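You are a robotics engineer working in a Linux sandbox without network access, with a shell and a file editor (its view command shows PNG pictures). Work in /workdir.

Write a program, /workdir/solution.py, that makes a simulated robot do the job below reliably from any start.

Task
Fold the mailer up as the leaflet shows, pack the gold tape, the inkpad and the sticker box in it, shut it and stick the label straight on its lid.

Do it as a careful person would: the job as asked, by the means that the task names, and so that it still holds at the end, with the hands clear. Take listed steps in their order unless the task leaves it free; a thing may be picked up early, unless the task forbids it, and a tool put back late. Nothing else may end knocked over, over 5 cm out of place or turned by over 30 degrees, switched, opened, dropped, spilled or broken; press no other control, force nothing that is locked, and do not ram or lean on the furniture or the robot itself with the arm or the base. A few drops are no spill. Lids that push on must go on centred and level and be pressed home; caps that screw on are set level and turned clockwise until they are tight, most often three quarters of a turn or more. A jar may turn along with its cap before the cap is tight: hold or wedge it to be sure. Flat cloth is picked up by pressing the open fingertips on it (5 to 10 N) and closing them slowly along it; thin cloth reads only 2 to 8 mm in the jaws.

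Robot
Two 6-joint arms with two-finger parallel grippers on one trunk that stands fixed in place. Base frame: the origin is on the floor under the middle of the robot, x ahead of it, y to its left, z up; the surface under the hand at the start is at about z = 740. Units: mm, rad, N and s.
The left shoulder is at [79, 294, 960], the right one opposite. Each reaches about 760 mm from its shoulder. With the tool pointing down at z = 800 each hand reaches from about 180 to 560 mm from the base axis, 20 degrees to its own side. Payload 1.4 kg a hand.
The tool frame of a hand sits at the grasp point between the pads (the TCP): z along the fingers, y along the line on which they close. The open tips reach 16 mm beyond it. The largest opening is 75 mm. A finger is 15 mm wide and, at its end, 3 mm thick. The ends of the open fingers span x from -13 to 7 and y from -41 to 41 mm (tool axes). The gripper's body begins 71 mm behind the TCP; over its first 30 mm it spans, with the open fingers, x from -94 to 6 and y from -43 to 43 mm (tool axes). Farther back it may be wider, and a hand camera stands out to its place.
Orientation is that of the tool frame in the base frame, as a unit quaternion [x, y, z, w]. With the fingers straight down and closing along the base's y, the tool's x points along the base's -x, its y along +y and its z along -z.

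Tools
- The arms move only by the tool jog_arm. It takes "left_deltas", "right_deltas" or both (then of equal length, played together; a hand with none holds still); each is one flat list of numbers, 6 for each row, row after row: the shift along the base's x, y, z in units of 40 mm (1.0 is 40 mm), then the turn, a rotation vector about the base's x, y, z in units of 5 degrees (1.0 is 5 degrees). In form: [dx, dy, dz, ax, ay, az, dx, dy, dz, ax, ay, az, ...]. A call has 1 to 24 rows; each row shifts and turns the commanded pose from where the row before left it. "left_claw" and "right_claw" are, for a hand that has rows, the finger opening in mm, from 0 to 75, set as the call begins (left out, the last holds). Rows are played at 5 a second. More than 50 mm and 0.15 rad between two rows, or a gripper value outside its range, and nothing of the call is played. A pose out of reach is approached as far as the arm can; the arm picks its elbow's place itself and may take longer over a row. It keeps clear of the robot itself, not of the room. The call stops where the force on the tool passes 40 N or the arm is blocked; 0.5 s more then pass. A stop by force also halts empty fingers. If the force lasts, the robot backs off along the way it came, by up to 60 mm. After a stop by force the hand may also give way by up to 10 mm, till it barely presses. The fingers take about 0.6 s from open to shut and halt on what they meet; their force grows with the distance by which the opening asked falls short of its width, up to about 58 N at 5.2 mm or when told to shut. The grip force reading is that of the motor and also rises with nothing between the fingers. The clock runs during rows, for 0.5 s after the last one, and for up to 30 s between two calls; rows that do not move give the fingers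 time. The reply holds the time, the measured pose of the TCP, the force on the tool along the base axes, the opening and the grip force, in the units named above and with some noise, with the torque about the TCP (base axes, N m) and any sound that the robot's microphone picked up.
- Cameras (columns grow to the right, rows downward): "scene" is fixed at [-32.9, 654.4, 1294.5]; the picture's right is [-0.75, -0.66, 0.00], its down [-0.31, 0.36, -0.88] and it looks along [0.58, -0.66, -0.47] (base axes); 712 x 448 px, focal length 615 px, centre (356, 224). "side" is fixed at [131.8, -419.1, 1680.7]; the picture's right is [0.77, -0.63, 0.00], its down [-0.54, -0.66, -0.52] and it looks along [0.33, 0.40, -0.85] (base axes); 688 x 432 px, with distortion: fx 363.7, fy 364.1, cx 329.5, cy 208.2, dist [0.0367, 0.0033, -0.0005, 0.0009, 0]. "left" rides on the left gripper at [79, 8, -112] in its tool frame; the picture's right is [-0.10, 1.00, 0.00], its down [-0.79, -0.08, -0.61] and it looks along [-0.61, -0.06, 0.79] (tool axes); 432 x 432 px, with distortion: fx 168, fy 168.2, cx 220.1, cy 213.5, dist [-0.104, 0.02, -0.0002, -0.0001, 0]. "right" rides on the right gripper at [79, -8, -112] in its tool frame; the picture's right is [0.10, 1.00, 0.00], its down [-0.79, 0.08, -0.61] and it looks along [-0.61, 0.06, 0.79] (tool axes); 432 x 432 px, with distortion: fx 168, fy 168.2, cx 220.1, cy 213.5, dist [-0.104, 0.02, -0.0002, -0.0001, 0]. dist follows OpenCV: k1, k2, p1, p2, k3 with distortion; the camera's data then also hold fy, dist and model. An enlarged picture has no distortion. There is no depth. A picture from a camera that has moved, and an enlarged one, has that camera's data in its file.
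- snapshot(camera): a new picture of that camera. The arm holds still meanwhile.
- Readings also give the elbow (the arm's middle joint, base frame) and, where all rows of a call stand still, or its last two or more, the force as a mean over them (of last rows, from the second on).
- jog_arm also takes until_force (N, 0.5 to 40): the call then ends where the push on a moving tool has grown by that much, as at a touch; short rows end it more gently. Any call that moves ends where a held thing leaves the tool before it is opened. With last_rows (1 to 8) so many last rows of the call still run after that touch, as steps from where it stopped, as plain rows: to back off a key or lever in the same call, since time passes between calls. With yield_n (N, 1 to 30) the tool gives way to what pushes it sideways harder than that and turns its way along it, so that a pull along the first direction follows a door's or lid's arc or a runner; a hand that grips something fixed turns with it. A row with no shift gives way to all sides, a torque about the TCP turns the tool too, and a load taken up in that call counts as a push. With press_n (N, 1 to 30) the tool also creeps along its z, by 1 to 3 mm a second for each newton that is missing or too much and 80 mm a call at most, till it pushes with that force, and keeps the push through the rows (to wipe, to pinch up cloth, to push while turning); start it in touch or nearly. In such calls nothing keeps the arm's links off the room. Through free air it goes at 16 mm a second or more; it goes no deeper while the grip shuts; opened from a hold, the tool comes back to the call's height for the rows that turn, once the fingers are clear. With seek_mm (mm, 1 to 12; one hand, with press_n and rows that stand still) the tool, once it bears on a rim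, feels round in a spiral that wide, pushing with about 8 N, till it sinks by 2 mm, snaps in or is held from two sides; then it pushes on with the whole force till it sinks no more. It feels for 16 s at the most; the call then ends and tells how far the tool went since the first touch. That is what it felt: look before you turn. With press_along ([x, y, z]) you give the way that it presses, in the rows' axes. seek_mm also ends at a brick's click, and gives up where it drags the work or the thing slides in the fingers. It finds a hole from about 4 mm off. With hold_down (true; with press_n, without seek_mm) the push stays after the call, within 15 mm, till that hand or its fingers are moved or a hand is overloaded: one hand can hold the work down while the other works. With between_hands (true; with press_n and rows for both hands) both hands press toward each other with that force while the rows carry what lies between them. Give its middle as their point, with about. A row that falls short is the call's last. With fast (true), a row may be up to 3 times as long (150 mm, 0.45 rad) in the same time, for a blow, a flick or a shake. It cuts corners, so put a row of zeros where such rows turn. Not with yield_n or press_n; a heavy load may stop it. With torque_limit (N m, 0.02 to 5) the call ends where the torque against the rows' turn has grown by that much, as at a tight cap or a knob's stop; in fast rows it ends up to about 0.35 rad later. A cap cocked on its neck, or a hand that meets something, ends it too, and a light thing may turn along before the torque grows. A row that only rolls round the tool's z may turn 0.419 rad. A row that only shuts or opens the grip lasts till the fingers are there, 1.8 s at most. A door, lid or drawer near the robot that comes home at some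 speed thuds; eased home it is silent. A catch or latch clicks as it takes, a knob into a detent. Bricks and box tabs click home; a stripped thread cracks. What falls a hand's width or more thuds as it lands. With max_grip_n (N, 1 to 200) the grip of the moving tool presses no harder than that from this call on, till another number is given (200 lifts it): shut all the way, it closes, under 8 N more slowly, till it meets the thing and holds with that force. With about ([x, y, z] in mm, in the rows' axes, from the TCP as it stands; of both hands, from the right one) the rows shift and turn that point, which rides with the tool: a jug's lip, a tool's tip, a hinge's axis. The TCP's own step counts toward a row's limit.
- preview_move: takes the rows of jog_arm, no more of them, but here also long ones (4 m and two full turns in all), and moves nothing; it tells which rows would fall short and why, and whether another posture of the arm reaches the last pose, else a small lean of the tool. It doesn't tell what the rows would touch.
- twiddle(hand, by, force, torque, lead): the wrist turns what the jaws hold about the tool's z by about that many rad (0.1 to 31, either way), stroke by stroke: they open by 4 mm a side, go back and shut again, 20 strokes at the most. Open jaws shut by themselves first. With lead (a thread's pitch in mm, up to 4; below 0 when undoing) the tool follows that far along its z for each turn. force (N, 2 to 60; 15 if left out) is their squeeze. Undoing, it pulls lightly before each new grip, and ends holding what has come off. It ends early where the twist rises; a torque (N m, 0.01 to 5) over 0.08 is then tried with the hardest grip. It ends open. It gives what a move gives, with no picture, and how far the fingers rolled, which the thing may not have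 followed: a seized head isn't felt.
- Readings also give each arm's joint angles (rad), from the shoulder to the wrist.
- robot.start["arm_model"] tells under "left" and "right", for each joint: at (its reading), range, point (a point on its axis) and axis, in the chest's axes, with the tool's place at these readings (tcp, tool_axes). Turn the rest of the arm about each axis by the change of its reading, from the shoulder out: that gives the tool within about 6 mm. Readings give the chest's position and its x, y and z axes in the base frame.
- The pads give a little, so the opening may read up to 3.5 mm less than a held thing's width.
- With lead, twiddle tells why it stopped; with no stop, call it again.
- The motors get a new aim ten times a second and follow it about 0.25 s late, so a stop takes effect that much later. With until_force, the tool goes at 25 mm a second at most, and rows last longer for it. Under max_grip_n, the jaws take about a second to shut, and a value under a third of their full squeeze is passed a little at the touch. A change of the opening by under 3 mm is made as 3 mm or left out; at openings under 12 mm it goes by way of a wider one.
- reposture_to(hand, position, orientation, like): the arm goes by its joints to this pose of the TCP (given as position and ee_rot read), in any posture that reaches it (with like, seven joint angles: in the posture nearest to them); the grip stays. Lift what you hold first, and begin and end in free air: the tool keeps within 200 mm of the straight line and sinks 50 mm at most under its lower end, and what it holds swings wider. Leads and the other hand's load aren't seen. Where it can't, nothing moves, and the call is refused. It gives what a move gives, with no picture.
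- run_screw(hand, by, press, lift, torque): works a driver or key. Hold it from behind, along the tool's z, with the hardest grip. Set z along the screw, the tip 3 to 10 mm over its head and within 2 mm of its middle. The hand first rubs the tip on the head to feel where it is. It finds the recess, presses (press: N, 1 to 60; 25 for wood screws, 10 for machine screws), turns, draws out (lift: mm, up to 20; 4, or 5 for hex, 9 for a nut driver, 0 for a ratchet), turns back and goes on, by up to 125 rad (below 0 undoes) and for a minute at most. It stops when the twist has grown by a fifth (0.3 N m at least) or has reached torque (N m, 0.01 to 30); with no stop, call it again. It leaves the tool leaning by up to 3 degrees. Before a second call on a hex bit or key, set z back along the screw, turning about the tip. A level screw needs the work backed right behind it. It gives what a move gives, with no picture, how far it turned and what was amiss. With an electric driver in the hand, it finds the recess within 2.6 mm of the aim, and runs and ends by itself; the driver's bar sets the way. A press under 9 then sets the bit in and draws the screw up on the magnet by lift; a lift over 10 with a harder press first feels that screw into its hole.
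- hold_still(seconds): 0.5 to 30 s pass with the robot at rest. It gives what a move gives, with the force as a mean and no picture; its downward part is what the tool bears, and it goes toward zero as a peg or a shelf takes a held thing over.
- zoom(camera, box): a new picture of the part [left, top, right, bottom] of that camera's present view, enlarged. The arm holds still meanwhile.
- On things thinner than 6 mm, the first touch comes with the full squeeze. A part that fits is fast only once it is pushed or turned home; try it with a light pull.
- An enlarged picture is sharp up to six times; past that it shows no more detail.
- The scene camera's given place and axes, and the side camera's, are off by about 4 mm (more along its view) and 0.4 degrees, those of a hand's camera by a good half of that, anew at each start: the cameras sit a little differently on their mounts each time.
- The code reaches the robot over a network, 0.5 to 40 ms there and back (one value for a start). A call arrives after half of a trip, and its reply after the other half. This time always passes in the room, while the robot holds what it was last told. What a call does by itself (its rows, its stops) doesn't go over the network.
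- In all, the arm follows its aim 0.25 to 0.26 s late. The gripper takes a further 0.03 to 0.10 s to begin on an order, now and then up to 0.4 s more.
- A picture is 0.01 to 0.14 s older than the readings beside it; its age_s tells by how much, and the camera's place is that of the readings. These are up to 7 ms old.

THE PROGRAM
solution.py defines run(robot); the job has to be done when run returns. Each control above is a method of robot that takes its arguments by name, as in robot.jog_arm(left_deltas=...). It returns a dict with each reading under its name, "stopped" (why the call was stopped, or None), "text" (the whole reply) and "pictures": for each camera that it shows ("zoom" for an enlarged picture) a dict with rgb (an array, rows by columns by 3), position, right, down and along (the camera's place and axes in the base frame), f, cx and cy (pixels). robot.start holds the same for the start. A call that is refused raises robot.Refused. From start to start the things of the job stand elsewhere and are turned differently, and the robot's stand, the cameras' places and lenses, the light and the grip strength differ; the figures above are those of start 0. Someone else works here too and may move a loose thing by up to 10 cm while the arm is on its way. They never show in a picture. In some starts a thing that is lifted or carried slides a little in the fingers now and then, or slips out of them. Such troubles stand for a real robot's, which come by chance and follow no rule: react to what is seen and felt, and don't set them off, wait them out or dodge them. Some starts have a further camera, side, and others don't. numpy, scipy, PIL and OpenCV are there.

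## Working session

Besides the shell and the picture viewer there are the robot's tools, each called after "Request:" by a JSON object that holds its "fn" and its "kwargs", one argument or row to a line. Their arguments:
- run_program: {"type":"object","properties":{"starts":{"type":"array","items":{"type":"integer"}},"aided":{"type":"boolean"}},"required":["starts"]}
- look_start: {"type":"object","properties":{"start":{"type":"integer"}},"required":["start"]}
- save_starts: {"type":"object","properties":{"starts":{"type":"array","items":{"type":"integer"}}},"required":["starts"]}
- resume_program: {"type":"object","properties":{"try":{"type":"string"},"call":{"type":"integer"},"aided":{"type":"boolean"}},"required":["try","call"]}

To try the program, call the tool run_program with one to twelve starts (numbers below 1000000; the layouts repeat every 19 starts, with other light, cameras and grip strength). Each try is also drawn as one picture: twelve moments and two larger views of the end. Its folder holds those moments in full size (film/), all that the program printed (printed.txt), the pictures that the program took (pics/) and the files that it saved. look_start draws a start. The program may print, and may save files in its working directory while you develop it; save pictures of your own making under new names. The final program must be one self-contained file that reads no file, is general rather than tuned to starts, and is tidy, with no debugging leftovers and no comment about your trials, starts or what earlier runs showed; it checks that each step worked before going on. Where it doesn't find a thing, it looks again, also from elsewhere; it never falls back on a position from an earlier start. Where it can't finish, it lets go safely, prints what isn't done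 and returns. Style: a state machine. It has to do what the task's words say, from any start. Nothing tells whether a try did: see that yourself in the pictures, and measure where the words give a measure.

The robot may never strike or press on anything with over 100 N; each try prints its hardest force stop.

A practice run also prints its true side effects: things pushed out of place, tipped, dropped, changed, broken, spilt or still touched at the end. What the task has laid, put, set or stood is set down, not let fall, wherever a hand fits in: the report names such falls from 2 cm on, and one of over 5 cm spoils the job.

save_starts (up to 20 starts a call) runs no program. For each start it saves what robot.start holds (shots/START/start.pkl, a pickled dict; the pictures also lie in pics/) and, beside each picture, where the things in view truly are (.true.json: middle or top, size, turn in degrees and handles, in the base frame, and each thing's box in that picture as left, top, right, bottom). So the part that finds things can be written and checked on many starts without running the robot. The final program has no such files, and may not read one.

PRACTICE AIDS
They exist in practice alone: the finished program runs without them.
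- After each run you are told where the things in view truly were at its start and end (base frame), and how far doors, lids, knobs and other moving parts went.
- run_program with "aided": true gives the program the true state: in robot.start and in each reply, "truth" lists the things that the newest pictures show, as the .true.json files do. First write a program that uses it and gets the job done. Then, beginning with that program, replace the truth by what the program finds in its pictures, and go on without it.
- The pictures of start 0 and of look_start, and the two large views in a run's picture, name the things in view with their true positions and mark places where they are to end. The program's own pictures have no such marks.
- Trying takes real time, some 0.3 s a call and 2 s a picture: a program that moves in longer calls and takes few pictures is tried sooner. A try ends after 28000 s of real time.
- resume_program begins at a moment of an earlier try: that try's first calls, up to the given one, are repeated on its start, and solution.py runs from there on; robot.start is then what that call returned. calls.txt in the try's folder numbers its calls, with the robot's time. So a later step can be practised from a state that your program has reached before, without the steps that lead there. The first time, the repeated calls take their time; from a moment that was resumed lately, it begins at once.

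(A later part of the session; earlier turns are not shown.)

```bash
cd /workdir; cat src/a_base.py src/b_arm.py src/c_card.py
```

```text
import re
from collections import Counter, namedtuple
from contextlib import contextmanager, suppress
from functools import lru_cache, partial
from itertools import groupby

import cv2
import numpy as np
from scipy.spatial import ConvexHull
from scipy.spatial.transform import Rotation

X, Y, Z = np.eye(3)
DEG = np.pi / 180


class Trouble(Exception):
    """A step did not work out."""


# ---------------------------------------------------------------- geometry

def vec(*values):
    return np.array(values, float)


def unit(v):
    v = np.asarray(v, float)
    return v / (np.linalg.norm(v, axis=-1, keepdims=True) + 1e-12)


def cross(a, b):
    a, b = np.asarray(a), np.asarray(b)
    return a[..., [1, 2, 0]] * b[..., [2, 0, 1]] - a[..., [2, 0, 1]] * b[..., [1, 2, 0]]


def turn(v):
    """Rotation matrix of a rotation vector."""
    angle = np.sqrt(v[0] ** 2 + v[1] ** 2 + v[2] ** 2)
    if angle < 1e-12:
        return np.eye(3)
    x, y, z = v[0] / angle, v[1] / angle, v[2] / angle
    k = np.array([[0, -z, y], [z, 0, -x], [-y, x, 0]])
    return np.eye(3) + np.sin(angle) * k + (1 - np.cos(angle)) * (k @ k)


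def turn_of(m):
    """Rotation vector of a rotation matrix."""
    v = vec(m[2, 1] - m[1, 2], m[0, 2] - m[2, 0], m[1, 0] - m[0, 1]) / 2
    sine, cosine = np.linalg.norm(v), (m[0, 0] + m[1, 1] + m[2, 2] - 1) / 2
    if cosine < -0.9:
        return Rotation.from_matrix(m[:3, :3]).as_rotvec()
    return v * (np.arctan2(sine, cosine) / sine if sine > 1e-9 else 1.0)


def frame(place=(0, 0, 0), axes=None):
    t = np.eye(4)
    t[:3, 3] = place
    if axes is not None:
        t[:3, :3] = axes
    return t


def inverse(t):
    return frame(-t[:3, :3].T @ t[:3, 3], t[:3, :3].T)


def carry(t, points):
    return np.asarray(points, float) @ t[:3, :3].T + t[:3, 3]


def about(point, v):
    """The motion that turns by the rotation vector v round a point."""
    m = turn(v)
    return frame(point - m @ point, m)


def nudge(six):
    """A small motion given as a shift in mm and a turn in mrad."""
    return frame(six[:3], turn(six[3:] / 1000))


def shifted(t, by):
    return frame(t[:3, 3] + by, t[:3, :3])


def blend(a, b, share):
    spin = turn_of(b[:3, :3] @ a[:3, :3].T)
    return frame(a[:3, 3] + share * (b[:3, 3] - a[:3, 3]), turn(share * spin) @ a[:3, :3])


def gap(a, b):
    """Distance and angle between two frames."""
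    return np.linalg.norm(b[:3, 3] - a[:3, 3]), np.linalg.norm(turn_of(b[:3, :3] @ a[:3, :3].T))


def wrapped(angle, period=2 * np.pi):
    return (angle + period / 2) % period - period / 2


def heading(t):
    return np.arctan2(t[1, 0], t[0, 0])


def twist_columns(t, at):
    """How a point and the axes with it move per mm and mrad of a nudge of frame t."""
    axes = t[:3, :3]
    out = np.zeros((6, 6))
    out[:3, :3] = axes
    out[:3, 3:] = cross(axes.T, at - t[:3, 3]).T / 1000
    out[3:, 3:] = axes / 1000
    return out


class Belief:
    """One Gaussian estimate of all that the pictures calibrate, kept in named blocks."""

    def __init__(self):
        self.mean, self.cov, self.blocks = np.zeros(0), np.zeros((0, 0)), {}

    def __getitem__(self, name):
        return self.mean[self.blocks[name]]

    def reset(self, name, mean, spread):
        mean = np.atleast_1d(np.array(mean, float))
        if name not in self.blocks:
            self.blocks[name] = slice(len(self.mean), len(self.mean) + len(mean))
            self.mean = np.pad(self.mean, (0, len(mean)))
            self.cov = np.pad(self.cov, (0, len(mean)))
        block = self.blocks[name]
        self.mean[block] = mean
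        self.cov[block, :] = self.cov[:, block] = 0
        self.loosen(name, spread)

    def loosen(self, name, spread):
        block = self.blocks[name]
        self.cov[block, block] += np.diag(np.ones(block.stop - block.start) * np.square(spread))

    def learn(self, slopes, misses, noise):
        """Takes in measurements that differ from the estimate by misses."""
        shared = self.cov @ slopes.T
        gain = shared @ np.linalg.inv(slopes @ shared + np.eye(len(misses)) * np.square(noise))
        self.mean = self.mean + gain @ misses
        self.cov = self.cov - (gain @ shared.T + shared @ gain.T) / 2

    def spread(self, name):
        return np.sqrt(np.diag(self.cov)[self.blocks[name]])


# ---------------------------------------------------------------- the robot

TIP = 16.0                      # hand frames in this program sit at the fingertips
JOINTS = [0, 1, 3, 4, 5, 6]
MID_POSTURE = vec(0.6, 0.7, 1.3, 0.8, 1.57, 0.4)
STIFFNESS = vec(80, 80, 80, 10, 10, 10)         # N m per rad
DOWN = np.diag([-1.0, 1.0, -1.0])


def hull(*levels):
    """Planes and corners of a convex solid made of rectangles (z, x0, x1, y0, y1)."""
    corners = vec(*[(x, y, z) for z, x0, x1, y0, y1 in levels for x in (x0, x1) for y in (y0, y1)])
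    return np.unique(ConvexHull(corners).equations.round(6), axis=0), corners


FINGER = [hull((0, -6.5, 6, 0, 2.2), (-28, -33, 6.5, 0, 7.5)),
          hull((-28, -33, 6.5, 0, 7.5), (-54, -60, 6.5, 0, 18)),
          hull((-54, -60, 6.5, 0, 18), (-71, -94, 6.5, 0, 24), (-87, -94, 6.5, 0, 24))]
BODY = [hull((-85, -94, 6, -43, 43), (-112, -94, 6, -43, 43)),
        hull((-112, -96, -12, -33, 33), (-215, -78, -12, -33, 33)),
        hull((-106, 64, 104, -24, 24), (-150, 64, 104, -24, 24)),
        hull((-128, -12, 70, -14, 14), (-148, -12, 70, -14, 14))]


class Arm:
    """Kinematics of one arm, its errors as calibrated so far, and what it was last told."""

    def __init__(self, name, start, belief):
        model = start["arm_model"][name]
        chest = frame(start["chest position"], Rotation.from_matrix(np.transpose(start["chest axes"])).as_matrix())
        self.name, self.side, self.belief = name, (1 if name == "left" else -1), belief
        self.zero = vec(*model["at"])[JOINTS]
        self.limits = vec(*model["range"])[JOINTS]
        self.limits[2, 0] = 0.55                                # a straighter elbow is unsteady
        self.points = carry(chest, vec(*model["point"])[JOINTS])
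        self.axes = unit(vec(*model["axis"])[JOINTS]) @ chest[:3, :3].T
        self.tool = chest @ frame(model["tcp"], Rotation.from_matrix(np.transpose(model["tool_axes"])).as_matrix())
        self.mount = frame(-TIP * Z) @ inverse(self.tool) @ camera_frame(start["pictures"][name])
        self.q, self.aim, self.sent = self.zero.copy(), self.zero.copy(), self.zero.copy()
        self.way = np.zeros(6)                                  # how each joint last turned
        self.drag = np.tile(vec(8, 20, 16, 11, 13, 12) / 1000, (2, 1))  # lag by friction, down and up
        self.lean = np.zeros(6)                                 # which way each command leads
        self.push, self.force = np.zeros(3), np.zeros(3)
        self.claw = self.width = start[name + "_grip_width"]
        self.cargo = []                                         # what the hand carries, as solids in its frame
        self.adrift = False                                     # the robot's own aim is not known exactly
        belief.reset(name + " zero", [0, 5, 2, 0, 0, 0], [6, 10, 10, 47, 28, 28])
        belief.reset(name + " gain", np.zeros(6), [1.5, 1.5, 3, 5, 2.5, 1.5])
        belief.reset(name + " sag", [0, 0.64, 0.25, 7.5, 13, 0], [0.01, 0.3, 0.5, 2.7, 2, 0.01])
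        belief.reset(name + " play", [3, 1.45, 0.5, 1.05, 1.2, 1.1], [0.4, 0.4, 0.1, 0.2, 0.1, 0.1])
        belief.reset(name + " foot", [0, 0, -2, 0, -17, 0], [25, 25, 25, 3, 8, 4])
        belief.reset(name + " lens", np.zeros(6), [2, 2, 2.6, 4, 4, 4])
        home = self.solve(frame([340, self.points[0, 1], 840], DOWN), self.zero)
        tcp = carry(self.linkage(home + self.error(home, 0))[0], -TIP * Z)
        belief.learn(self.sway(home, np.zeros(6), tcp)[:3], self.chain(home)[0][:3, 3] - tcp, 1.8)

    def chain(self, q):
        """The TCP frame, joint axes and joint points as the robot itself reckons them."""
        t, axes, points = np.eye(4), np.empty((6, 3)), np.empty((6, 3))
        for i in range(6):
            axes[i], points[i] = t[:3, :3] @ self.axes[i], t[:3, :3] @ self.points[i] + t[:3, 3]
            t = t @ about(self.points[i], self.axes[i] * (q[i] - self.zero[i]))
        return t @ self.tool, axes, points

    def load(self, q):
        """Rough torque of the arm's own weight on each joint."""
        t, axes, points = self.chain(q)
        centres = vec(points[0], points[1:3].mean(0), points[2:4].mean(0), points[3], points[5],
                      carry(t, [-35, 0, -90]))
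        weights = vec(0, 15, 10, 4.5, 4, 7)[:, None]
        moments = np.cumsum((centres * weights)[::-1], 0)[::-1] - points * np.cumsum(weights[::-1], 0)[::-1]
        return (cross(moments, -Z) * axes).sum(1) / 1000

    def error(self, q, way):
        b, n = self.belief, self.name
        return (b[n + " zero"] + b[n + " gain"] * (q - MID_POSTURE) + b[n + " sag"] * self.load(q)
                - b[n + " play"] * way) / 1000

    def linkage(self, angles):
        """Fingertip frame, axes and points for the angles that the links truly have."""
        foot = frame(self.points[0]) @ nudge(self.belief[self.name + " foot"]) @ frame(-self.points[0])
        t, axes, points = self.chain(angles)
        return foot @ t @ frame(TIP * Z), axes @ foot[:3, :3].T, carry(foot, points)

    def sway(self, q, way, point):
        """How a point riding on the hand shifts and turns with each number of the belief."""
        blocks, out = self.belief.blocks, np.zeros((6, len(self.belief.mean)))
        _, axes, points = self.linkage(q + self.error(q, way))
        joints = np.vstack([cross(axes, point - points).T, axes.T]) / 1000
        for block, factor in (("zero", 1), ("gain", q - MID_POSTURE), ("sag", self.load(q)), ("play", -way)):
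            out[:, blocks[self.name + " " + block]] = joints * factor
        out[:, blocks[self.name + " foot"]] = twist_columns(frame(self.points[0]), point)
        return out

    def hand(self):
        """Where the fingertips truly are."""
        return self.linkage(self.q + self.error(self.q, self.way))[0]

    def goal(self):
        """Where the fingertips were last told to be."""
        return self.linkage(self.aim + self.error(self.aim, 0))[0]

    def solve(self, target, seed=None):
        """Joint readings that bring the fingertips to a frame, or None."""
        if seed is None:
            wrist = carry(target, [-44, 0, -185]) - self.points[0]
            swing = -self.side * np.arctan2(wrist[1], wrist[0])
            seed = vec(swing, 0.6, 1.4, 0.8, 1.57, wrapped(self.side * turn_of(target[:3, :3] @ DOWN)[2] + swing))
        angles = seed + self.error(seed, 0)
        for _ in range(14):
            t, axes, points = self.linkage(angles)
            miss = np.r_[target[:3, 3] - t[:3, 3], 200 * turn_of(target[:3, :3] @ t[:3, :3].T)]
            if abs(miss).max() < 0.03:
                q = angles - self.error(angles - self.error(angles, 0), 0)
                return q if self.room(q) > 0.04 else None
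            j = np.vstack([cross(axes, t[:3, 3] - points).T, 200 * axes.T])
            step = np.linalg.solve(j.T @ j + 4 * np.eye(6), j.T @ miss)
            angles = angles + step * min(1, 0.5 / abs(step).max())
            angles = np.clip(angles, self.limits[:, 0] - 0.1, self.limits[:, 1] + 0.1)
        return None

    def room(self, q):
        """How far the nearest joint is from its end."""
        return min((q - self.limits[:, 0]).min(), (self.limits[:, 1] - q).min())

    @staticmethod
    def solids(t, width):
        """The hand's convex parts at frame t, each as (frame, planes, corners)."""
        parts = [(t, *solid) for solid in BODY]
        for side in (1, -1):
            finger = t @ frame(side * width / 2 * Y, np.diag([1.0, side, 1.0]))
            parts += [(finger, *solid) for solid in FINGER]
        return parts

    def read(self, reply):
        q = vec(*reply[self.name + "_joint angles"])[JOINTS]
        moved = abs(q - self.q) > 0.003
        pushed = abs(self.sent - q) > 0.4 * self.drag.mean(0)
        self.way = np.where(moved, np.sign(np.where(pushed, self.sent - q, q - self.q)), self.way)
        self.q, self.width = q, reply[self.name + "_grip_width"]
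        self.force = vec(*reply.get(self.name + "_mean force", reply[self.name + "_wrist_force"]))

    def give_up(self):
        self.aim, self.push, self.lean = self.q.copy(), np.zeros(3), np.zeros(6)

    def lead(self, way):
        """The extra command that overcomes each joint's friction."""
        return np.where(way > 0, self.drag[1], self.drag[0]) * way

    def levers(self, q):
        t, axes, points = self.chain(q)
        return cross(axes, carry(t, TIP * Z) - points)

    def strain(self, q, push):
        """The extra command that makes the fingertips push with a force."""
        return self.levers(q) @ push / 1000 / STIFFNESS if push.any() else np.zeros(6)


def camera_frame(picture):
    axes = np.transpose([picture["right"], picture["down"], picture["along"]])
    return frame(picture["position"], Rotation.from_matrix(axes).as_matrix())


class Rig:
    """Moves the fingertips of one or both arms along paths given in the true base frame."""

    def __init__(self, robot, belief):
        self.robot, self.belief = robot, belief
        self.left, self.right = (Arm(name, robot.start, belief) for name in ("left", "right"))
        self.arms, self.clicks = (self.left, self.right), 0

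    def other(self, arm):
        return self.right if arm is self.left else self.left

    def send(self, orders, claws=None, stops=0, **options):
        """Plays rows of joint commands, given per arm."""
        claws = claws or {}
        count = max(len(rows) for rows in orders.values())
        tracks = {arm: [arm.sent, *np.clip([*rows, *[rows[-1]] * (count - len(rows))], *(arm.limits + [0.03, -0.03]).T)]
                  for arm, rows in orders.items()}
        steps = {arm: [] for arm in tracks}
        for k in range(count):
            gaps = [gap(arm.chain(t[k])[0], arm.chain(t[k + 1])[0]) for arm, t in tracks.items()]
            pieces = int(max(max(d / 47, a / 0.142) for d, a in gaps)) + 1
            for arm, t in tracks.items():
                steps[arm] += [t[k] + (t[k + 1] - t[k]) * (i + 1) / pieces for i in range(pieces)]
        call = dict(options)
        for arm, rows in steps.items():
            deltas, before = [], arm.chain(arm.sent)[0]
            for q in rows[:24]:
                after = arm.chain(q)[0]
                deltas += list((after[:3, 3] - before[:3, 3]) / 40)
                deltas += list(turn_of(after[:3, :3] @ before[:3, :3].T) / (5 * DEG))
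                before, arm.sent = after, q
            call[arm.name + "_deltas"] = [float(d) for d in deltas]
            if claws.get(arm, arm.claw) != arm.claw:
                call[arm.name + "_claw"] = arm.claw = float(claws[arm])
        reply = self.hear(self.robot.jog_arm(**call))
        ended = re.search(r"(?:stopped in|the arm can:) row (\d+)", reply["text"])
        played = min(int(ended[1]) if ended else 24, len(rows))
        if reply["stopped"]:
            self.take_up({arm: steps[arm][played - 1:] if arm in steps else [arm.sent] for arm in self.arms}, reply["stopped"], stops)
        elif ended:
            self.fall_short({arm: [tracks[arm][0], *rows][played - 1:] for arm, rows in steps.items()}, reply["text"])
        elif len(rows) > played:
            self.send({arm: rows[played:] for arm, rows in steps.items()})

    def take_up(self, rest, cause, stops):
        """After a stop both arms have lost their commands. A mere jolt, or card that gives way in the jaws, is passed over."""
        for arm in self.arms:
            arm.sent, arm.adrift = arm.q.copy(), True
        if stops > 1 or not re.search("left the tool|force on the tool", cause):
            for arm in self.arms:
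                arm.give_up()
            raise Trouble("a move was " + cause)
        self.send({arm: [*np.linspace(arm.sent, rows[0], 4)[1:-1], *rows] for arm, rows in rest.items()}, stops=stops + 1)

    def fall_short(self, rest, text):
        """A row out of reach ends a call, and the commands stay as far as they got."""
        for arm, rows in rest.items():
            arm.sent, short = rows[1], re.search(arm.name + r" hand out of reach.*short by ([\d.]+) mm and ([\d.]+) rad", text)
            if short:
                step = gap(arm.chain(rows[0])[0], arm.chain(rows[1])[0])
                share = min(1, (float(short[1]) + 200 * float(short[2])) / (step[0] + 200 * step[1] + 1e-6))
                arm.sent, arm.adrift = rows[1] + share * (rows[0] - rows[1]), True
        if max(gap(arm.chain(arm.sent)[0], arm.chain(rows[-1])[0])[0] for arm, rows in rest.items()) > 15:
            for arm in rest:
                arm.give_up()
            raise Trouble("a move was out of reach")

    def anchor(self, arm):
        """In free air, gives the robot an aim anew after it has lost it by a stop."""
        t = arm.chain(arm.sent)[0]
        with suppress(self.robot.Refused):
            self.hear(self.robot.reposture_to(hand=arm.name, position=t[:3, 3].tolist(), like=np.insert(arm.sent, 2, 0).tolist(),
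                                              orientation=Rotation.from_matrix(t[:3, :3]).as_quat().tolist()))
            arm.adrift = False

    def hear(self, reply):
        for arm in self.arms:
            arm.read(reply)
        self.clicks += "click" in reply["text"]
        return reply

    def trace(self, paths, speed, ease=True):
        """Joint readings, row by row, along straight lines through each arm's frames."""
        rows = {arm: [arm.aim] for arm in paths}
        before = {arm: arm.goal() for arm in paths}
        for k in range(max(len(path) for path in paths.values())):
            after = {arm: path[min(k, len(path) - 1)] for arm, path in paths.items()}
            gaps = [gap(before[arm], after[arm]) for arm in paths]
            count = int(max(max(d / (speed / 5), a / min(0.13, speed / 600)) for d, a in gaps) + 0.99) or 1
            for arm in paths:
                for i in range(count):
                    q = arm.solve(blend(before[arm], after[arm], (i + 1) / count), rows[arm][-1])
                    if q is None:
                        raise Trouble("the %s hand cannot reach %s" % (arm.name, after[arm][:3, 3].round()))
                    rows[arm].append(q)
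            before = after
        step = max(max(d, 150 * a) for d, a in gaps) / count
        while ease and step > 3.5:
            step *= 0.4
            for qs in rows.values():
                qs.insert(-1, 0.4 * qs[-2] + 0.6 * qs[-1])
        return rows

    def play(self, rows, claws=None, rest=0, pushes=None, **options):
        """Runs joint rows with the lead that friction and play call for, easing into the given pushes."""
        orders = {}
        for arm, qs in rows.items():
            orders[arm], push = [], np.asarray((pushes or {}).get(arm, arm.push), float)
            push = np.linspace(arm.push, push, len(qs)) if push.ndim == 1 else push
            for k in range(1, len(qs)):
                arm.lean = np.clip(arm.lean + (qs[k] - qs[k - 1]) / 0.0005, -1, 1)
                slack = arm.lean * self.belief[arm.name + " play"] / 1000
                strain = arm.strain(qs[k], push[k])
                orders[arm].append(qs[k] + arm.lead(arm.lean) + slack + strain)
            orders[arm] += orders[arm][-1:] * rest
            arm.aim, arm.push = qs[-1], push[-1]
        self.send(orders, claws, **options)

    def move(self, arm, *path, speed=120, claw=None, rest=0, push=None, **options):
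        self.play(self.trace({arm: path}, speed), None if claw is None else {arm: claw}, rest,
                  None if push is None else {arm: push}, **options)

    def glide(self, arm, steps, speed=50, claw=None, rest=0, **options):
        """Goes through pairs of a frame and the push to exert there, without a halt."""
        rows, pushes, start = [arm.aim], [arm.push], arm.aim
        for target, push in steps:
            part = self.trace({arm: [target]}, speed, False)[arm][1:]
            pushes += list(np.linspace(pushes[-1], push, len(part) + 1)[1:])
            rows += part
            arm.aim = rows[-1]
        arm.aim = start
        self.play({arm: rows}, None if claw is None else {arm: claw}, rest, {arm: np.array(pushes)}, **options)

    def withdraw(self, arm, distance, up=0, speed=120):
        """Draws a hand back along its fingers, as far as its reach allows."""
        for share in (1, 0.8, 0.6, 0.4, 0.2):
            target = shifted(arm.goal() @ frame(-share * distance * Z), share * up * Z)
            if arm.solve(target, arm.aim) is not None:
                return self.move(arm, target, speed=speed)

    def press(self, arm, push, rows=3, rest=0):
        """Changes the push of fingertips that already touch something."""
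        arm.lean = np.zeros(6)
        self.play({arm: [arm.aim] * (rows + 1)}, None, rest, {arm: push})

    def grip(self, arm, width, rows=3, **options):
        self.send({arm: [arm.sent] * rows}, {arm: width}, **options)

    def learn_drag(self, arm):
        """After a move through free air, notes how far each joint has stayed behind."""
        lag = arm.sent - arm.q
        for j in np.flatnonzero(abs(arm.lean) == 1):
            up = int(arm.lean[j] > 0)
            seen = np.clip(lag[j] if up else -lag[j], 0.6 * arm.drag[up, j], 1.8 * arm.drag[up, j])
            arm.drag[up, j] += 0.2 * (seen - arm.drag[up, j])

    def settle(self, *arms, within=0.8, tries=4):
        """In free air, creeps on till the fingertips are where they were told to be."""
        for _ in range(tries):
            orders = {}
            for arm in arms:
                distance, angle = gap(arm.hand(), arm.goal())
                if distance < within and angle < 0.02:
                    continue
                miss = arm.aim - arm.q + arm.way * self.belief[arm.name + " play"] / 1000
                way = np.sign(miss)
                onward = way * (arm.sent - arm.q) > 0.5 * arm.drag.mean(0)
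                order = np.where(onward, arm.sent + miss, arm.q + miss + 0.85 * arm.lead(way))
                order = np.clip(order, arm.aim - 1.5 * arm.drag[0] - 0.004, arm.aim + 1.5 * arm.drag[1] + 0.004)
                orders[arm] = [np.where(abs(miss) > 0.0008, order, arm.sent)] * 2
            if not orders:
                return
            self.send(orders)


# ---------------------------------------------------------------- the mailer
# Its frame lies on the board under the middle of its floor: x toward the lid, y to the left.
# The floor and the back wall are both reckoned as hinged to the board, along the crease that they share.

CARD = 3.0


def mirrored(half):
    return half + [(x, -y) for x, y in half[::-1] if y]


class Panel:
    """A stiff piece of the blank, hinged to its parent; its outline is that of the flat blank."""

    def __init__(self, name, parent, pivot, axis, outline):
        self.name, self.parent = name, parent
        self.pivot, self.axis = vec(*pivot, CARD / 2), vec(*axis)
        self.outline = vec(*outline)
        if cv2.contourArea(self.outline.astype("f4"), True) < 0:
            self.outline = self.outline[::-1]
        self.corner = self.outline.min(0) - 2
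        self.mask = np.zeros((2 * (self.outline.max(0) + 2 - self.corner)).astype(int)[::-1], np.uint8)
        cv2.fillPoly(self.mask, [np.round(2 * (self.outline - self.corner)).astype(np.int32)], 1)

    def covers(self, points):
        cell = np.clip(np.round(2 * (points[:, :2] - self.corner)), 0, vec(*self.mask.shape[::-1]) - 1).astype(int)
        return self.mask[cell[:, 1], cell[:, 0]] > 0


def blank():
    notch = [(-91.3, 0), (-92.1, 4.2), (-94.5, 7.8), (-98.1, 10.2), (-102.3, 11)]
    flap = [(202.3, 74.5), (227, 74.5), (234.6, 72.7), (240.8, 68.2), (245, 62), (247, 54.5)]
    ear = [(54.5, 87.4), (54.5, 130.5), (58.5, 134.7), (85, 134.7), (98.6, 109), (100.4, 87.4)]
    wing = [(105, 79.4), (108, 90.5), (117.8, 102.3), (133, 113.4), (147.5, 121.1), (181.2, 121.1), (195.4, 79.4)]
    panels = [Panel("floor", None, (51.5, 0), Y, mirrored([(-51.5, 90.9), (51.5, 90.9)])),
              Panel("front", "floor", (-51.5, 0), Y, mirrored(notch + [(-102.3, 87.4), (-51.5, 87.4)])),
              Panel("back", None, (51.5, 0), -Y, mirrored([(51.5, 87.4), (102.3, 87.4)])),
              Panel("lid", "back", (102.3, 0), -Y, mirrored([(102.3, 79.4), (202.3, 79.4)])),
              Panel("flap", "lid", (202.3, 0), -Y, mirrored(flap))]
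    for side, s in (("left ", 1), ("right ", -1)):
        for name, parent, outline in (
                ("front ear", "front", [(-x, y) for x, y in ear]),
                ("back ear", "back", ear),
                ("wing", "lid", wing),
                ("outer", "floor", [(-51.5, 90.9), (-53, 97), (-53, 141.9), (53, 141.9), (53, 97), (51.5, 90.9)]),
                ("top", side + "outer", [(-48.5, 141.9), (-48.5, 148.5), (48.5, 148.5), (48.5, 141.9)]),
                ("inner", side + "top", [(-48.5, 148.5), (-45.8, 197.5), (45.8, 197.5), (48.5, 148.5)])):
            panels.append(Panel(side + name, parent, (0, s * outline[0][1]), s * X, [(x, s * y) for x, y in outline]))
    return {panel.name: panel for panel in panels}


PANELS = blank()
HINGES = list(PANELS)


def rim_of(panel):
    """Points along a panel's outline, their outward normals, and which lie on a cut edge."""
    points, normals = [], []
    for a, b in zip(panel.outline, np.roll(panel.outline, -1, 0)):
        length = np.linalg.norm(b - a)
        if length > 7:
            along = (b - a) / length
            for s in np.linspace(2.5, length - 2.5, max(2, int(length / 3.5))):
                points.append([*(a + s * along), CARD / 2])
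                normals.append([along[1], -along[0], 0])
    points, normals = vec(*points), vec(*normals)
    kin = [p for p in PANELS.values() if p.parent == panel.name or p.name == (panel.parent or "floor")]
    kin += [PANELS["back"]] * (panel.name == "floor")
    cut = ~np.any([p.covers(points + 0.8 * normals) for p in kin], 0)
    return points, normals, cut


def loop_of(panel):
    """A panel's outline in short pieces."""
    corners = np.c_[panel.outline, np.full(len(panel.outline), CARD / 2)]
    return np.vstack([np.linspace(a, b, int(np.linalg.norm(b - a) / 25) + 1, False)
                      for a, b in zip(corners, np.roll(corners, -1, 0))])


RIMS = {name: rim_of(panel) for name, panel in PANELS.items()}
LOOPS = {name: loop_of(panel) for name, panel in PANELS.items()}
LOOP_ENDS = np.cumsum([len(loop) for loop in LOOPS.values()])[:-1]


def panel_frames(base, angles):
    """For each panel, the motion from the flat blank to where it is at these hinge angles."""
    frames = {None: base}
    for name in HINGES:
        panel = PANELS[name]
        frames[name] = frames[panel.parent] @ about(panel.pivot, panel.axis * angles.get(name, 0) * DEG)
    return frames


def card_depth(frames, eye, rays, skip=None):
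    """How far each ray runs, in its own lengths, till it meets a panel."""
    depth = np.full(len(rays), np.inf)
    for k, (name, panel) in enumerate(PANELS.items()):
        start, ways = carry(inverse(frames[name]), eye), rays @ frames[name][:3, :3]
        reach = (CARD / 2 - start[2]) / np.where(abs(ways[:, 2]) < 1e-9, 1e-9, ways[:, 2])
        hit = (reach > 0) & (reach < depth) & panel.covers(start + reach[:, None] * ways)
        if skip is not None:
            hit &= skip != k
        depth[hit] = reach[hit]
    return depth
```

```bash
cd /workdir; cat src/e_room.py src/f_skill.py
```

```text
# ---------------------------------------------------------------- room to move in

def lattice(*spans):
    """All points of a grid, each axis given as (from, to, count)."""
    return np.stack(np.meshgrid(*[np.linspace(*span) for span in spans]), -1).reshape(-1, len(spans))


def skin(corners, pitch):
    """Points all over a solid that is made of stacked rectangles."""
    points = []
    for a, b in zip(corners.reshape(-1, 4, 3), corners.reshape(-1, 4, 3)[1:]):
        for level in np.linspace(a, b, int(abs(b - a).max() / pitch) + 2):
            for i, j in ((0, 1), (1, 3), (3, 2), (2, 0)):
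                points += list(np.linspace(level[i], level[j], int(abs(level[j] - level[i]).max() / pitch) + 1, False))
    return vec(*points)


def cloud_of(name):
    low, high = PANELS[name].outline.min(0), PANELS[name].outline.max(0)
    grid = lattice(*[(a, b, int((b - a) / 8) + 2) for a, b in zip(low, high)], (CARD / 2, CARD / 2, 1))
    corners = np.c_[PANELS[name].outline, np.full(len(PANELS[name].outline), CARD / 2)]
    return np.vstack([RIMS[name][0], corners, grid[PANELS[name].covers(grid)]])


SKINS = [skin(corners, pitch) for (_, corners), pitch in zip(BODY + 2 * FINGER, [22] * 4 + [7, 12, 18] * 2)]
CLOUDS = {name: cloud_of(name) for name in PANELS}
BALL_RADII = vec(72, 72, 62, 51, 42, 42, 42, 38, 38, 38)        # from the elbow along the forearm and the wrist motor
FINGERTIPS = (4, 5, 7, 8, 10)
Key = namedtuple("Key", "frame width push angles", defaults=(np.zeros(3), None))
Plan = namedtuple("Plan", "arm keys shapes merit option")


@lru_cache(64)
def card_cloud(base, angles):
    frames = panel_frames(np.frombuffer(base).reshape(4, 4), dict(angles))
    return {name: carry(frames[name], CLOUDS[name]) for name in PANELS}


def around(*spans):
    """Options and their costs, cheapest first. Each span is (liked value, step, steps down, steps up)."""
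    counts = lattice(*[(-down, up, down + up + 1) for _, _, down, up in spans])
    costs = 0.35 * (abs(counts) ** 1.4).sum(1)
    liked, steps = vec(*spans).T[:2]
    return [(costs[k], liked + steps * counts[k]) for k in np.argsort(costs, kind="stable")]


class Shape:
    """The space that an arm takes up in one posture."""

    def __init__(self, arm, q, width):
        self.hand, axes, joints = arm.linkage(q + arm.error(q, 0))
        self.solids = arm.solids(self.hand, width)
        self.skin = np.vstack([carry(t, points) for (t, _, _), points in zip(self.solids, SKINS)])
        self.stem = self.skin[carry(inverse(self.hand), self.skin)[:, 2] < -20]
        for t, planes, corners in arm.cargo:
            self.solids.append((self.hand @ t, planes, corners))
            self.skin = np.vstack([self.skin, carry(self.hand @ t, skin(corners, 15))])
        wrist = carry(self.hand, [-44, 0, -188])
        elbow = joints[2] + 45 * cross(unit(joints[3] - joints[2]), axes[2])
        self.balls = np.vstack([np.linspace(elbow, joints[3], 7), wrist + np.outer([0, 35, 66], arm.side * axes[4])])

    def distance(self, points, skip=()):
        """About how far the nearest of some points is from the arm; below zero inside it."""
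        least = (np.linalg.norm(points[::4, None] - self.balls, axis=2) - BALL_RADII).min()
        local = carry(inverse(self.hand), points)
        points = points[(abs(local - [10, 0, -105]) < [150, 110, 155]).all(1)]
        for k, (t, planes, _) in enumerate(self.solids):
            if k not in skip and len(points):
                planes = planes @ inverse(t)
                least = min(least, (planes[:, :3] @ points.T + planes[:, 3:]).max(0).min())
        return min(least, 45)

    def apart(self, other):
        links = (np.linalg.norm(self.balls[:, None] - other.balls, axis=2) - BALL_RADII[:, None] - BALL_RADII).min() - 3
        return min(self.distance(other.skin), other.distance(self.skin), links) - 12


class Block:
    """A box that the arms keep away from."""

    def __init__(self, place, size, margin):
        self.frame, self.half, self.margin = place, vec(*size) / 2, margin

    def solid(self):
        x, y, z = self.half
        return hull((-z, -x, x, -y, y), (z, -x, x, -y, y))

    def distances(self, points):
        beyond = abs(carry(inverse(self.frame), points)) - self.half
        return np.linalg.norm(np.maximum(beyond, 0), axis=-1) + np.minimum(beyond.max(-1), 0)


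class Room:
    """Tells how much room a posture leaves, and finds clear ways."""

    def __init__(self, rig, mailer):
        self.rig, self.mailer, self.random, self.hasty = rig, mailer, np.random.default_rng(0), False
        self.blocks = {"trunk": Block(frame([-60, 0, 435]), (400, 1000, 870), 17)}
        for arm in rig.arms:
            self.blocks[arm.name + " shoulder"] = Block(frame(arm.points[0]), (90, 90, 120), 10)

    def card(self, angles=None):
        """Points all over each panel, with some creases at other angles than now."""
        angles = {**self.mailer.angles(), **(angles or {})}
        return card_cloud(self.mailer.frame.tobytes(), tuple(angles.items()))

    def gaps(self, shape, card, touch=(), others=()):
        """The room to spare toward each thing. The fingers may meet the things named in touch."""
        gaps = {}
        for name, block in self.blocks.items():
            points = shape.skin if name not in touch else shape.balls if name == "label" else shape.stem
            gaps[name] = min(block.distances(points).min(), block.distances(shape.balls[2:]).min() - 40) - block.margin
        spared = [points for name, points in card.items() if name not in touch]
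        touched = [points for name, points in card.items() if name in touch]
        if spared:
            gaps["card"] = shape.distance(np.vstack(spared))
        if touched:
            gaps["work"] = shape.distance(np.vstack(touched), FINGERTIPS)
        if others:
            gaps["other arm"] = min(map(shape.apart, others))
        return gaps

    def other(self, arm):
        other = self.rig.other(arm)
        return [Shape(other, other.aim, other.claw)] + [Shape(other, other.sent, other.claw)] * int(other.push.any())

    def spare(self, arm, keys, touch=(), others=(), floor=-np.inf):
        """The least room along some key poses, and the arm's shapes there. Gives up below a floor."""
        q, least, shapes = None, np.inf, []
        number = -1  #DEV
        for key in keys:
            number += 1  #DEV
            q = arm.solve(key.frame, q)
            if q is None:
                self.tight = "reach", number  #DEV
                return -np.inf, []
            shapes.append(Shape(arm, q, key.width))
            pushed = q + arm.strain(q, key.push)
            gaps = self.gaps(shapes[-1], self.card(key.angles), touch, others)
            gaps["joints"] = 100 * (min(arm.room(q), arm.room(pushed) + 0.06) - 0.1)
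            if np.linalg.norm(key.push) > 2:
                shapes.append(Shape(arm, pushed, key.width))
                gaps["aim"] = min(map(shapes[-1].apart, others), default=np.inf)
            if min(gaps.values()) < least: self.tight = min(gaps, key=gaps.get), number  #DEV
            least = min(least, *gaps.values())
            if least <= floor:
                break
        return least, shapes

    def choose(self, arm, keys_for, options, touch=(), others=(), enough=8):
        """Of options in the order of their cost, the one that best combines low cost with room."""
        best, choice = -16, None
        for cost, option in options[:7 if self.hasty else 200]:
            if enough - cost <= best:
                break
            keys = keys_for(*option)
            room, shapes = self.spare(arm, keys, touch, others, best + cost)
            if min(room, enough) - cost > best and room > -6:
                best, choice = min(room, enough) - cost, Plan(arm, keys, shapes, room - cost, option)
                said = option, room, self.tight  #DEV
        if choice is None:
            if self.hasty: raise Trouble("hasty")  #DEV
            r = [(float(np.round(self.spare(arm, keys_for(*o), touch, others)[0])), self.tight, vec(*o).round().tolist()) for _, o in options[:40]]; log("no plan", keys_for.__qualname__.split(".")[-3], arm.name[0], r[:1], max(r, default=0))  #DEV
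            raise Trouble("the %s hand has no room for this" % arm.name)
        if (DRY > 1 or said[1] < 0) and not self.hasty: log("plan", keys_for.__qualname__.split(".")[-3], arm.name[0], vec(*said[0]), "room %.0f" % said[1], *said[2])  #DEV
        return choice

    def lies_free(self):
        """The room between the card and the other things, and between its floor and the board's edge."""
        card, board = self.card(), self.blocks["board"]
        inside = (board.half - abs(carry(inverse(board.frame), card["floor"])))[:, :2].min()
        points = np.vstack(list(card.values()))
        return min(inside, *(block.distances(points).min() - block.margin for name, block in self.blocks.items()
                             if name not in ("board", "table")))

    def best_place(self, plan_works, places):
        """Of some places that the mailer can slide to, the one that best suits some pieces of work."""
        now, least, best, choice = self.mailer.belief["place"].copy(), min(self.lies_free(), 8), -np.inf, None
        for cost, place in places:
            if 6 - cost <= best:
                break
            try:
                self.hasty = True
                for share in (1, 0.7, 0.4):
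                    with self.mailer.supposing({"place": now + share * (place - now)}):
                        if self.lies_free() < least:
                            raise Trouble("something is in the way")
                with self.mailer.supposing({"place": place}):
                    merit = min(6, *(work.merit for work in plan_works())) - cost
                if merit > best:
                    best, choice = merit, place
            except Trouble:
                continue
            finally:
                self.hasty = False
        log("place", choice, "%.1f" % best)  #DEV
        return now if choice is None else choice

    def way(self, arm, q, width, extra=0):
        """Postures along a clear way from the arm's last aim to another one. It may be tight only near its ends."""
        card, other = self.card(), self.other(arm)
        ends = [Shape(arm, posture, width) for posture in (arm.aim, q)]
        rooms = [self.gaps(end, card, (), other) for end in ends]

        def clear(posture):
            shape = Shape(arm, posture, width)
            grown = [0.2 * max(gap(shape.hand, end.hand)[0] - 25, 0) - 1.5 for end in ends]
            return all(room >= min(10 + extra, rooms[0][name] + grown[0], rooms[1][name] + grown[1])
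                       for name, room in self.gaps(shape, card, (), other).items())

        def passable(a, b):
            hands = [arm.chain(a + (b - a) * share)[0] for share in (0, 0.5, 1)]
            distance, angle = np.add(gap(*hands[:2]), gap(*hands[1:]))
            postures = list(np.linspace(b, a, int(distance / 14 + angle / 0.14) + 1, False))
            return all(map(clear, postures[::4] + postures[2::4] + postures[1::2]))

        if passable(arm.aim, q):
            return [arm.aim, q]
        trees = [[arm.aim]], [[q]]                              # clear ways that lead from either end
        for attempt in range(400):
            tree, wild = trees[attempt % 2], attempt >= 16
            stops = tree[self.random.integers(len(tree)) * wild]
            back, up = self.random.uniform(0, 80, 2) if wild else [12 * (attempt // 2 + 1)] * 2
            scatter, spin = self.random.uniform(-1, 1, (2, 3)) * [[100], [0.5]] * wild * self.random.uniform()
            hand = arm.linkage(stops[-1] + arm.error(stops[-1], 0))[0]
            stop = arm.solve(shifted(hand @ frame(-back * Z, turn(spin)), up * Z + scatter), stops[-1])
            if stop is not None and passable(stops[-1], stop):
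                tree.append(stops + [stop])
                facing = trees[1 - attempt % 2]
                for rest in facing[-1], min(facing, key=lambda way: np.linalg.norm(way[-1] - stop)):
                    if passable(stop, rest[-1]):
                        return (tree[-1] + rest[::-1])[::-1 if attempt % 2 else 1]
        raise Trouble("the %s hand has no clear way" % arm.name)

    def paced(self, arm, stops, width, speed):
        """Joint rows along a way. The joints trail unequally, so the rows are short where there is little room."""
        def length(a, b):
            parts = arm.levers(a) * (b - a)[:, None]
            return max(np.linalg.norm(parts.sum(0)), 1.5 * np.linalg.norm(parts[3:].sum(0)), 240 * abs(b - a).max())

        card, other = self.card(), self.other(arm)
        postures = np.vstack([np.linspace(a, b, int(length(a, b) / 15) + 1, False) for a, b in zip(stops, stops[1:])] + stops[-1:])
        rooms = [min(self.gaps(Shape(arm, posture, width), card, (), other).values()) for posture in postures]
        times = np.cumsum([0] + [length(a, b) / np.clip(5.5 * min(rooms[k:k + 5]), 45, speed) + 1e-6
                                 for k, (a, b) in enumerate(zip(postures, postures[1:]))])
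        ticks = np.linspace(0, times[-1], int(5 * times[-1]) + 2)
        return list(np.transpose([np.interp(ticks, times, joint) for joint in postures.T]))

    def travel(self, arm, target, claw=None, speed=220, extra=0):
        """Brings the fingertips through free air to a frame."""
        q, claw = arm.solve(target), arm.claw if claw is None else claw
        if q is None:
            raise Trouble("the %s hand cannot reach %s" % (arm.name, target[:3, 3].round()))
        before, *during = (min(self.gaps(Shape(arm, arm.aim, width), self.card()).values())
                           for width in np.linspace(arm.claw, claw, 4))
        at_once = min(during) >= min(before - 1, 5)
        width = claw if at_once else arm.claw
        rows = [arm.aim] * int(at_once * abs(claw - arm.claw) / 25) + self.paced(arm, self.way(arm, q, width, extra), width, speed)
        rows[-1:-1] = [q + share * (rows[-2] - q) for share in (0.4, 0.12)]
        late = 0 if at_once else len(rows) // 2
        if late:
            self.rig.play({arm: rows[:late + 1]}, None, 0, {arm: np.zeros(3)})
        self.rig.play({arm: rows[late:]}, {arm: claw}, 1, {arm: np.zeros(3)})
        if arm.adrift:
            self.rig.anchor(arm)
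        else:
            self.rig.learn_drag(arm)


# ---------------------------------------------------------------- handling the card

FLAT_ON_BOARD = ("board", "floor", "back", "lid", "left outer", "right outer")
LIMIT = 140                     # degrees to which a crease can be bent


def pointing(yaw=0, lean=(0, 0)):
    """Tool axes: straight down, turned by yaw, then leant so that the wrist goes toward x and y. In degrees."""
    return turn(vec(-lean[1], lean[0], 0) * DEG) @ turn(Z * yaw * DEG) @ DOWN


class Hands:
    """The ways in which the hands hold, lift and bend the card."""

    def __init__(self, robot):
        self.robot, self.belief = robot, Belief()
        self.rig = Rig(robot, self.belief)
        self.left, self.right = self.rig.arms
        self.mailer = Mailer(self.belief, BOARD_TOP)
        self.room = Room(self.rig, self.mailer)
        self.fixed = {name: View(self.rig, name, picture) for name, picture in robot.start["pictures"].items()}
        self.failures = Counter()                               # how often each state has gone wrong
        self.latched, self.order, self.packed = [], [], {}      # finished sides; the goods in turn; their places in the box
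        self.holder = self.lean = self.corner = None            # how the front wall, one of the goods and the label are held

    def pose(self, arm, point, yaw=0, back=0, out=0, tip=(0, 0, 0), pitch=0):
        """The hand frame that puts a spot of the fingers at a point of the mailer's frame.

        All is given as for the left hand and mirrored for the right one."""
        flip = vec(1, arm.side, 1)
        axes = turn(pitch * DEG * Y) @ pointing(arm.side * yaw, (-back, arm.side * out))
        return self.mailer.frame @ frame(flip * point, axes) @ frame(-flip * tip)

    def spot(self, arm, name, angles, x, y, z=CARD / 2):
        """Where in the mailer's frame a spot of a panel is at some angles, as for the left hand."""
        flip = vec(1, arm.side, 1)
        return flip * carry(panel_frames(np.eye(4), {**self.mailer.angles(), **angles})[name], flip * [x, y, z])

    def toward(self, arm, way):
        return self.mailer.frame[:3, :3] @ (vec(1, arm.side, 1) * way)

    def view(self, camera, box=None):
        reply = self.robot.snapshot(camera=camera) if box is None else self.robot.zoom(camera=camera, box=[float(b) for b in box])
        return View(self.rig, camera, next(iter(reply["pictures"].values())))

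    def close_up(self, camera, point, radius):
        """An enlarged picture of a place."""
        whole = self.fixed[camera]
        whole.take_up()
        half = min(whole.focal[0] * radius / np.linalg.norm(point - whole.eye) / whole.size[0], 0.5) * whole.size
        middle = np.clip(whole.project(point), half, whole.size - half)
        return self.view(camera, np.r_[middle - half, middle + half])

    def look(self, *arms, slid=1.0, scene=True):
        """Updates the mailer, which may have slid so far, from the cameras of some hands and from the scene camera."""
        views = [self.close_up("scene", carry(self.mailer.frame, [30, 0, 60]), 290)] if scene else []
        views += [self.view(arm.name) for arm in arms]
        self.before(views)  #DEV
        share = self.mailer.track(views, slid)
        self.report(views, share)  #DEV
        return share

    def follow(self, plan, keys, speed=50, rest=0, **options):
        for width, group in groupby(keys, lambda key: key.width):
            self.rig.glide(plan.arm, [(key.frame, key.push) for key in group], speed, width, rest, **options)
        self.W(plan.arm, 1)  #DEV

    def reach(self, plan):
        try:
            self.room.travel(plan.arm, plan.keys[0].frame, plan.keys[0].width)
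        except Trouble:
            log('second way:', trace())  #DEV
            self.room.travel(plan.arm, plan.keys[0].frame, plan.keys[0].width, extra=15 * plan.arm.adrift)

    def touch_down(self, plan, key):
        """Lowers the fingertips till something holds them up. Gives how far below a key that takes."""
        low = 0
        for _ in range(4):
            self.follow(plan, [key._replace(frame=shifted(key.frame, -low * Z))], 25, 1)
            sunk = (key.frame - plan.arm.hand())[2, 3]
            if sunk < low - 1:
                break
            low = max(sunk, low) + 2
        if low: log('touch down', round(low, 1))  #DEV
        return low

    def approach(self, plan_for, *watchers):
        """Goes to where a plan begins and looks, and plans anew till the mailer has stayed in its place."""
        plan = plan_for()
        for _ in range(3):
            before = self.mailer.frame
            self.reach(plan)
            self.look(plan.arm, *watchers, slid=3)
            plan = plan_for()
            if gap(before, self.mailer.frame)[0] < 15:
                break
        self.reach(plan)
        return plan

    def let_go(self, arm):
        if arm.push.any():
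            self.rig.press(arm, np.zeros(3), rows=2)
            self.rig.withdraw(arm, 12, 8)

    def stand_by(self, arm):
        """Takes a hand aside, to where its camera sees the mailer."""
        def keys_for(x, y, z, yaw):
            return [Key(self.pose(arm, vec(x, y, z), yaw, 0, 5), arm.claw)]

        self.let_go(arm)
        options = around((-50, 40, 2, 2), (200, 30, 1, 2), (140, 30, 1, 1), (-25, 20, 2, 1))
        self.reach(self.room.choose(arm, keys_for, options, others=self.room.other(arm), enough=20))

    def plan_hold(self, works, width, force, options):
        """Presses the card on the board with the hand that some pieces of work leave free."""
        arm = self.rig.other(works[0].arm)
        states = [key.angles for work in works for key in work.keys[::-2] if key.angles]

        def keys_for(x, y, yaw, tilt):
            t = self.pose(arm, vec(x, y, CARD + 6 * abs(np.sin(tilt * DEG))), yaw) @ frame(axes=turn(-tilt * DEG * Y))
            return [Key(shifted(t @ frame(-12 * Z), 14 * Z), width), Key(t, width, -force * Z)] + [
                Key(t, width, angles=angles) for angles in states]

        plan = self.room.choose(arm, keys_for, options, FLAT_ON_BOARD, sum((work.shapes for work in works), []))
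        return plan._replace(merit=min(work.merit for work in (plan, *works)))

    def hold(self, plan):
        arm, key = plan.arm, plan.keys[1]
        self.reach(plan)
        self.rig.move(arm, shifted(key.frame, 4 * Z), speed=80)
        self.rig.settle(arm, within=2.5, tries=2)
        self.rig.move(arm, shifted(key.frame, -1.5 * Z), speed=20)
        self.rig.press(arm, key.push)
        self.W(arm, 1)  #DEV

    def plan_flick(self, arm, lean=17):
        """Raises the blank's front edge off the board with the pad of one finger, turning it round the back crease."""
        width, pivot, radius, squeeze, upto = 30, vec(51.5, 50, 0), 153.8, 5, 45

        def keys_for(lean, tilt):
            def key(beyond, height, angle=0, push=np.zeros(3)):
                t = self.pose(arm, pivot - (radius + beyond) * turn(angle * DEG * Y) @ X + height * Z, -90, lean, tilt)
                t = t @ frame(np.sign(t[:3, 1] @ self.toward(arm, X)) * width / 2 * Y)
                return Key(shifted(t, 6 * abs(t[2, 0]) * Z), width, self.toward(arm, push), {"floor": angle})

            keys = [key(4.5, 7), key(3.5, -1.5), key(-2, -1.5, 0, vec(1.5, 0, -2)), key(-2, -1.5, 0, vec(squeeze, 0, -4))]
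            for a in np.r_[vec(3, 8, 13) / radius / DEG, np.linspace(20 / radius / DEG, upto, 4)]:
                keys.append(key(-2, 0, a, turn(a * DEG * Y) @ [squeeze * (1 - a / 170), 0, min(0.06 * radius * a * DEG, 1.6)]))
            return keys + [key(44, 0, upto)._replace(angles=None)]

        return self.room.choose(arm, keys_for, around((lean, 3, lean // 6, 1), (0, 4, 1, 1)), ("board", "front"))

    def flick(self, arm):
        """A first small lift leaves the edge a little off the board, so that the pad then gets a sure hold."""
        for attempt in range(5):
            plan = self.plan_flick(arm, 17 if attempt % 2 else 11)
            keys = plan.keys
            self.reach(plan)
            self.rig.settle(arm, within=1.2, tries=3)
            self.follow(plan, keys[1:2], 20)
            self.follow(plan, keys[2:4] + keys[3:4], 15)
            for key in keys[4:-1] if attempt else keys[4:6]:
                self.follow(plan, [key], 40 if attempt else 15, 1)
                if gap(arm.hand(), arm.goal())[0] > 9:
                    break
            else:
                if attempt:
                    self.S("flicked", arm)  #DEV
                    return self.follow(plan, keys[-1:], 100, 1)
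            self.rig.move(arm, shifted(arm.goal(), 3 * Z - 2 * keys[3].push * [1, 1, 0]), push=np.zeros(3))
        raise Trouble("the card's edge slips off the finger")

    def against(self, t, width, name, angles):
        """Shifts a hand frame till its fingers just touch the outer face of a panel. Also gives the spot touched."""
        panel = panel_frames(self.mailer.frame, {**self.mailer.angles(), **angles})[name]
        shifts, spots = [], []
        for k, (part, planes, corners) in enumerate(Arm.solids(inverse(panel) @ t, width)):
            if k in FINGERTIPS and (width < 10 or part[2, 1] < 0):
                planes = planes @ inverse(part)
                rate = planes[:, 2] + 1e-9
                reach = (CLOUDS[name] @ planes[:, :3].T + planes[:, 3]) / rate
                leave = np.where(rate < 0, reach, np.inf).min(1)
                enter = np.where(rate > 0, reach, -np.inf).max(1)
                tips = carry(part, corners[corners[:, 2] == 0])
                shifts += [*enter[enter < leave], *-tips[:, 2]]
                spots += [*CLOUDS[name][enter < leave], *tips]
        return shifted(t, min(shifts) * panel[:3, 2]), spots[np.argmin(shifts)]

    def plan_bend(self, arm, hinge, spot, moment, stances, others=(), touch=()):
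        """A sweep of the closed fingers that bends a crease to its limit, pushing at a spot of its panel's outer face."""
        start, spot, crease = self.mailer.angle(hinge), vec(spot[0], arm.side * spot[1], 0), PANELS[hinge]

        def keys_for(*option):
            keys = []
            for angle in np.linspace(start, LIMIT, int((LIMIT - start) / 18) + 2):
                panel = panel_frames(self.mailer.frame, {**self.mailer.angles(), hinge: angle})[hinge]
                stance = [np.interp(angle, np.linspace(0, LIMIT, len(row)), row) for row in zip(*stances)]
                t = frame(carry(panel, spot), self.pose(arm, spot, *vec(*stance) + option)[:3, :3])
                t, touched = self.against(t, 0, hinge, {hinge: angle})
                lever = max(np.linalg.norm(cross(crease.axis, touched - crease.pivot)), 12)
                inward = unit(cross(panel[:3, :3] @ crease.axis, panel[:3, 2]))
                push = (panel[:3, 2] + 0.25 * inward) * moment / lever * min(1, (angle - start) / (9 + 0.55 * start))
                keys.append(Key(t, 0, push, {hinge: angle}))
                if angle == start:
                    keys.insert(0, Key(shifted(t, -10 * panel[:3, 2]), 0, angles={hinge: angle}))
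            return keys

        return self.room.choose(arm, keys_for, around((0, 12, 2, 2), (0, 5, 2, 2), (0, 6, 2, 2)), (hinge, *touch), others, 4)

    def swung(self, hinge, a, b):
        """The angle from one hand frame to another round a crease, in degrees."""
        panel, local = PANELS[hinge], inverse(self.mailer.frames()[hinge])
        a, b = (cross(panel.axis, carry(local, t[:3, 3]) - panel.pivot) for t in (a, b))
        return np.arctan2(cross(a, b) @ panel.axis, a @ b) / DEG

    def drive(self, plan, keys, most, speed=35):
        """Goes through keys that push, and pushes harder, up to a limit, wherever the hand stays behind."""
        gain = 1
        for key in keys:
            force = np.linalg.norm(key.push)
            for _ in range(6):
                gain = min(gain, most / force)
                self.follow(plan, [key._replace(push=gain * key.push)], speed, 1)
                behind = (key.frame - plan.arm.hand())[:3, 3] @ key.push / force
                if self.LOUD > 1: self.S("%s F %.1f behind %.0f" % (vec(*key.angles.values()).round(), gain * force, behind), plan.arm)  #DEV
                if behind < 3 or gain >= most / force:
                    break
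                gain += min(0.25 * behind / force, 0.5)
            gain -= min(0.1 * max(-behind - 3, 0) / force, 0.2)

    def bend(self, plan, hinge, aim, most, seconds=8):
        """Sweeps a panel over to an angle, holds it there for the crease to take a set, and eases it back."""
        arm, keys = plan.arm, plan.keys
        self.follow(plan, keys[1:2], 35)
        self.drive(plan, keys[2:], most)
        push = arm.push
        for force in np.linspace(np.linalg.norm(push), most, 7)[1:]:
            if LIMIT + self.swung(hinge, keys[-1].frame, arm.hand()) > aim:
                self.rig.press(arm, push, 1)
                break
            self.rig.press(arm, force * unit(push), 1, 2)
            if self.LOUD: self.W(arm, 1); self.S("F %.1f reached %.0f" % (force, LIMIT + self.swung(hinge, keys[-1].frame, arm.hand())), arm)  #DEV
        self.rig.hear(self.robot.hold_still(seconds=seconds))
        reached = LIMIT + self.swung(hinge, keys[-1].frame, arm.hand())
        self.S("bent %.0f F %.1f" % (reached, np.linalg.norm(arm.push)), arm)  #DEV
        back = [key._replace(push=key.push * np.clip((key.angles[hinge] - 85) / 60, 0, 1))
                for key in keys[::-1] if key.angles[hinge] > 52]
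        self.follow(plan, back, 90)
        self.mailer.expect(hinge, 0.63 * (min(reached, 160) - 9), 5)
        return reached
```

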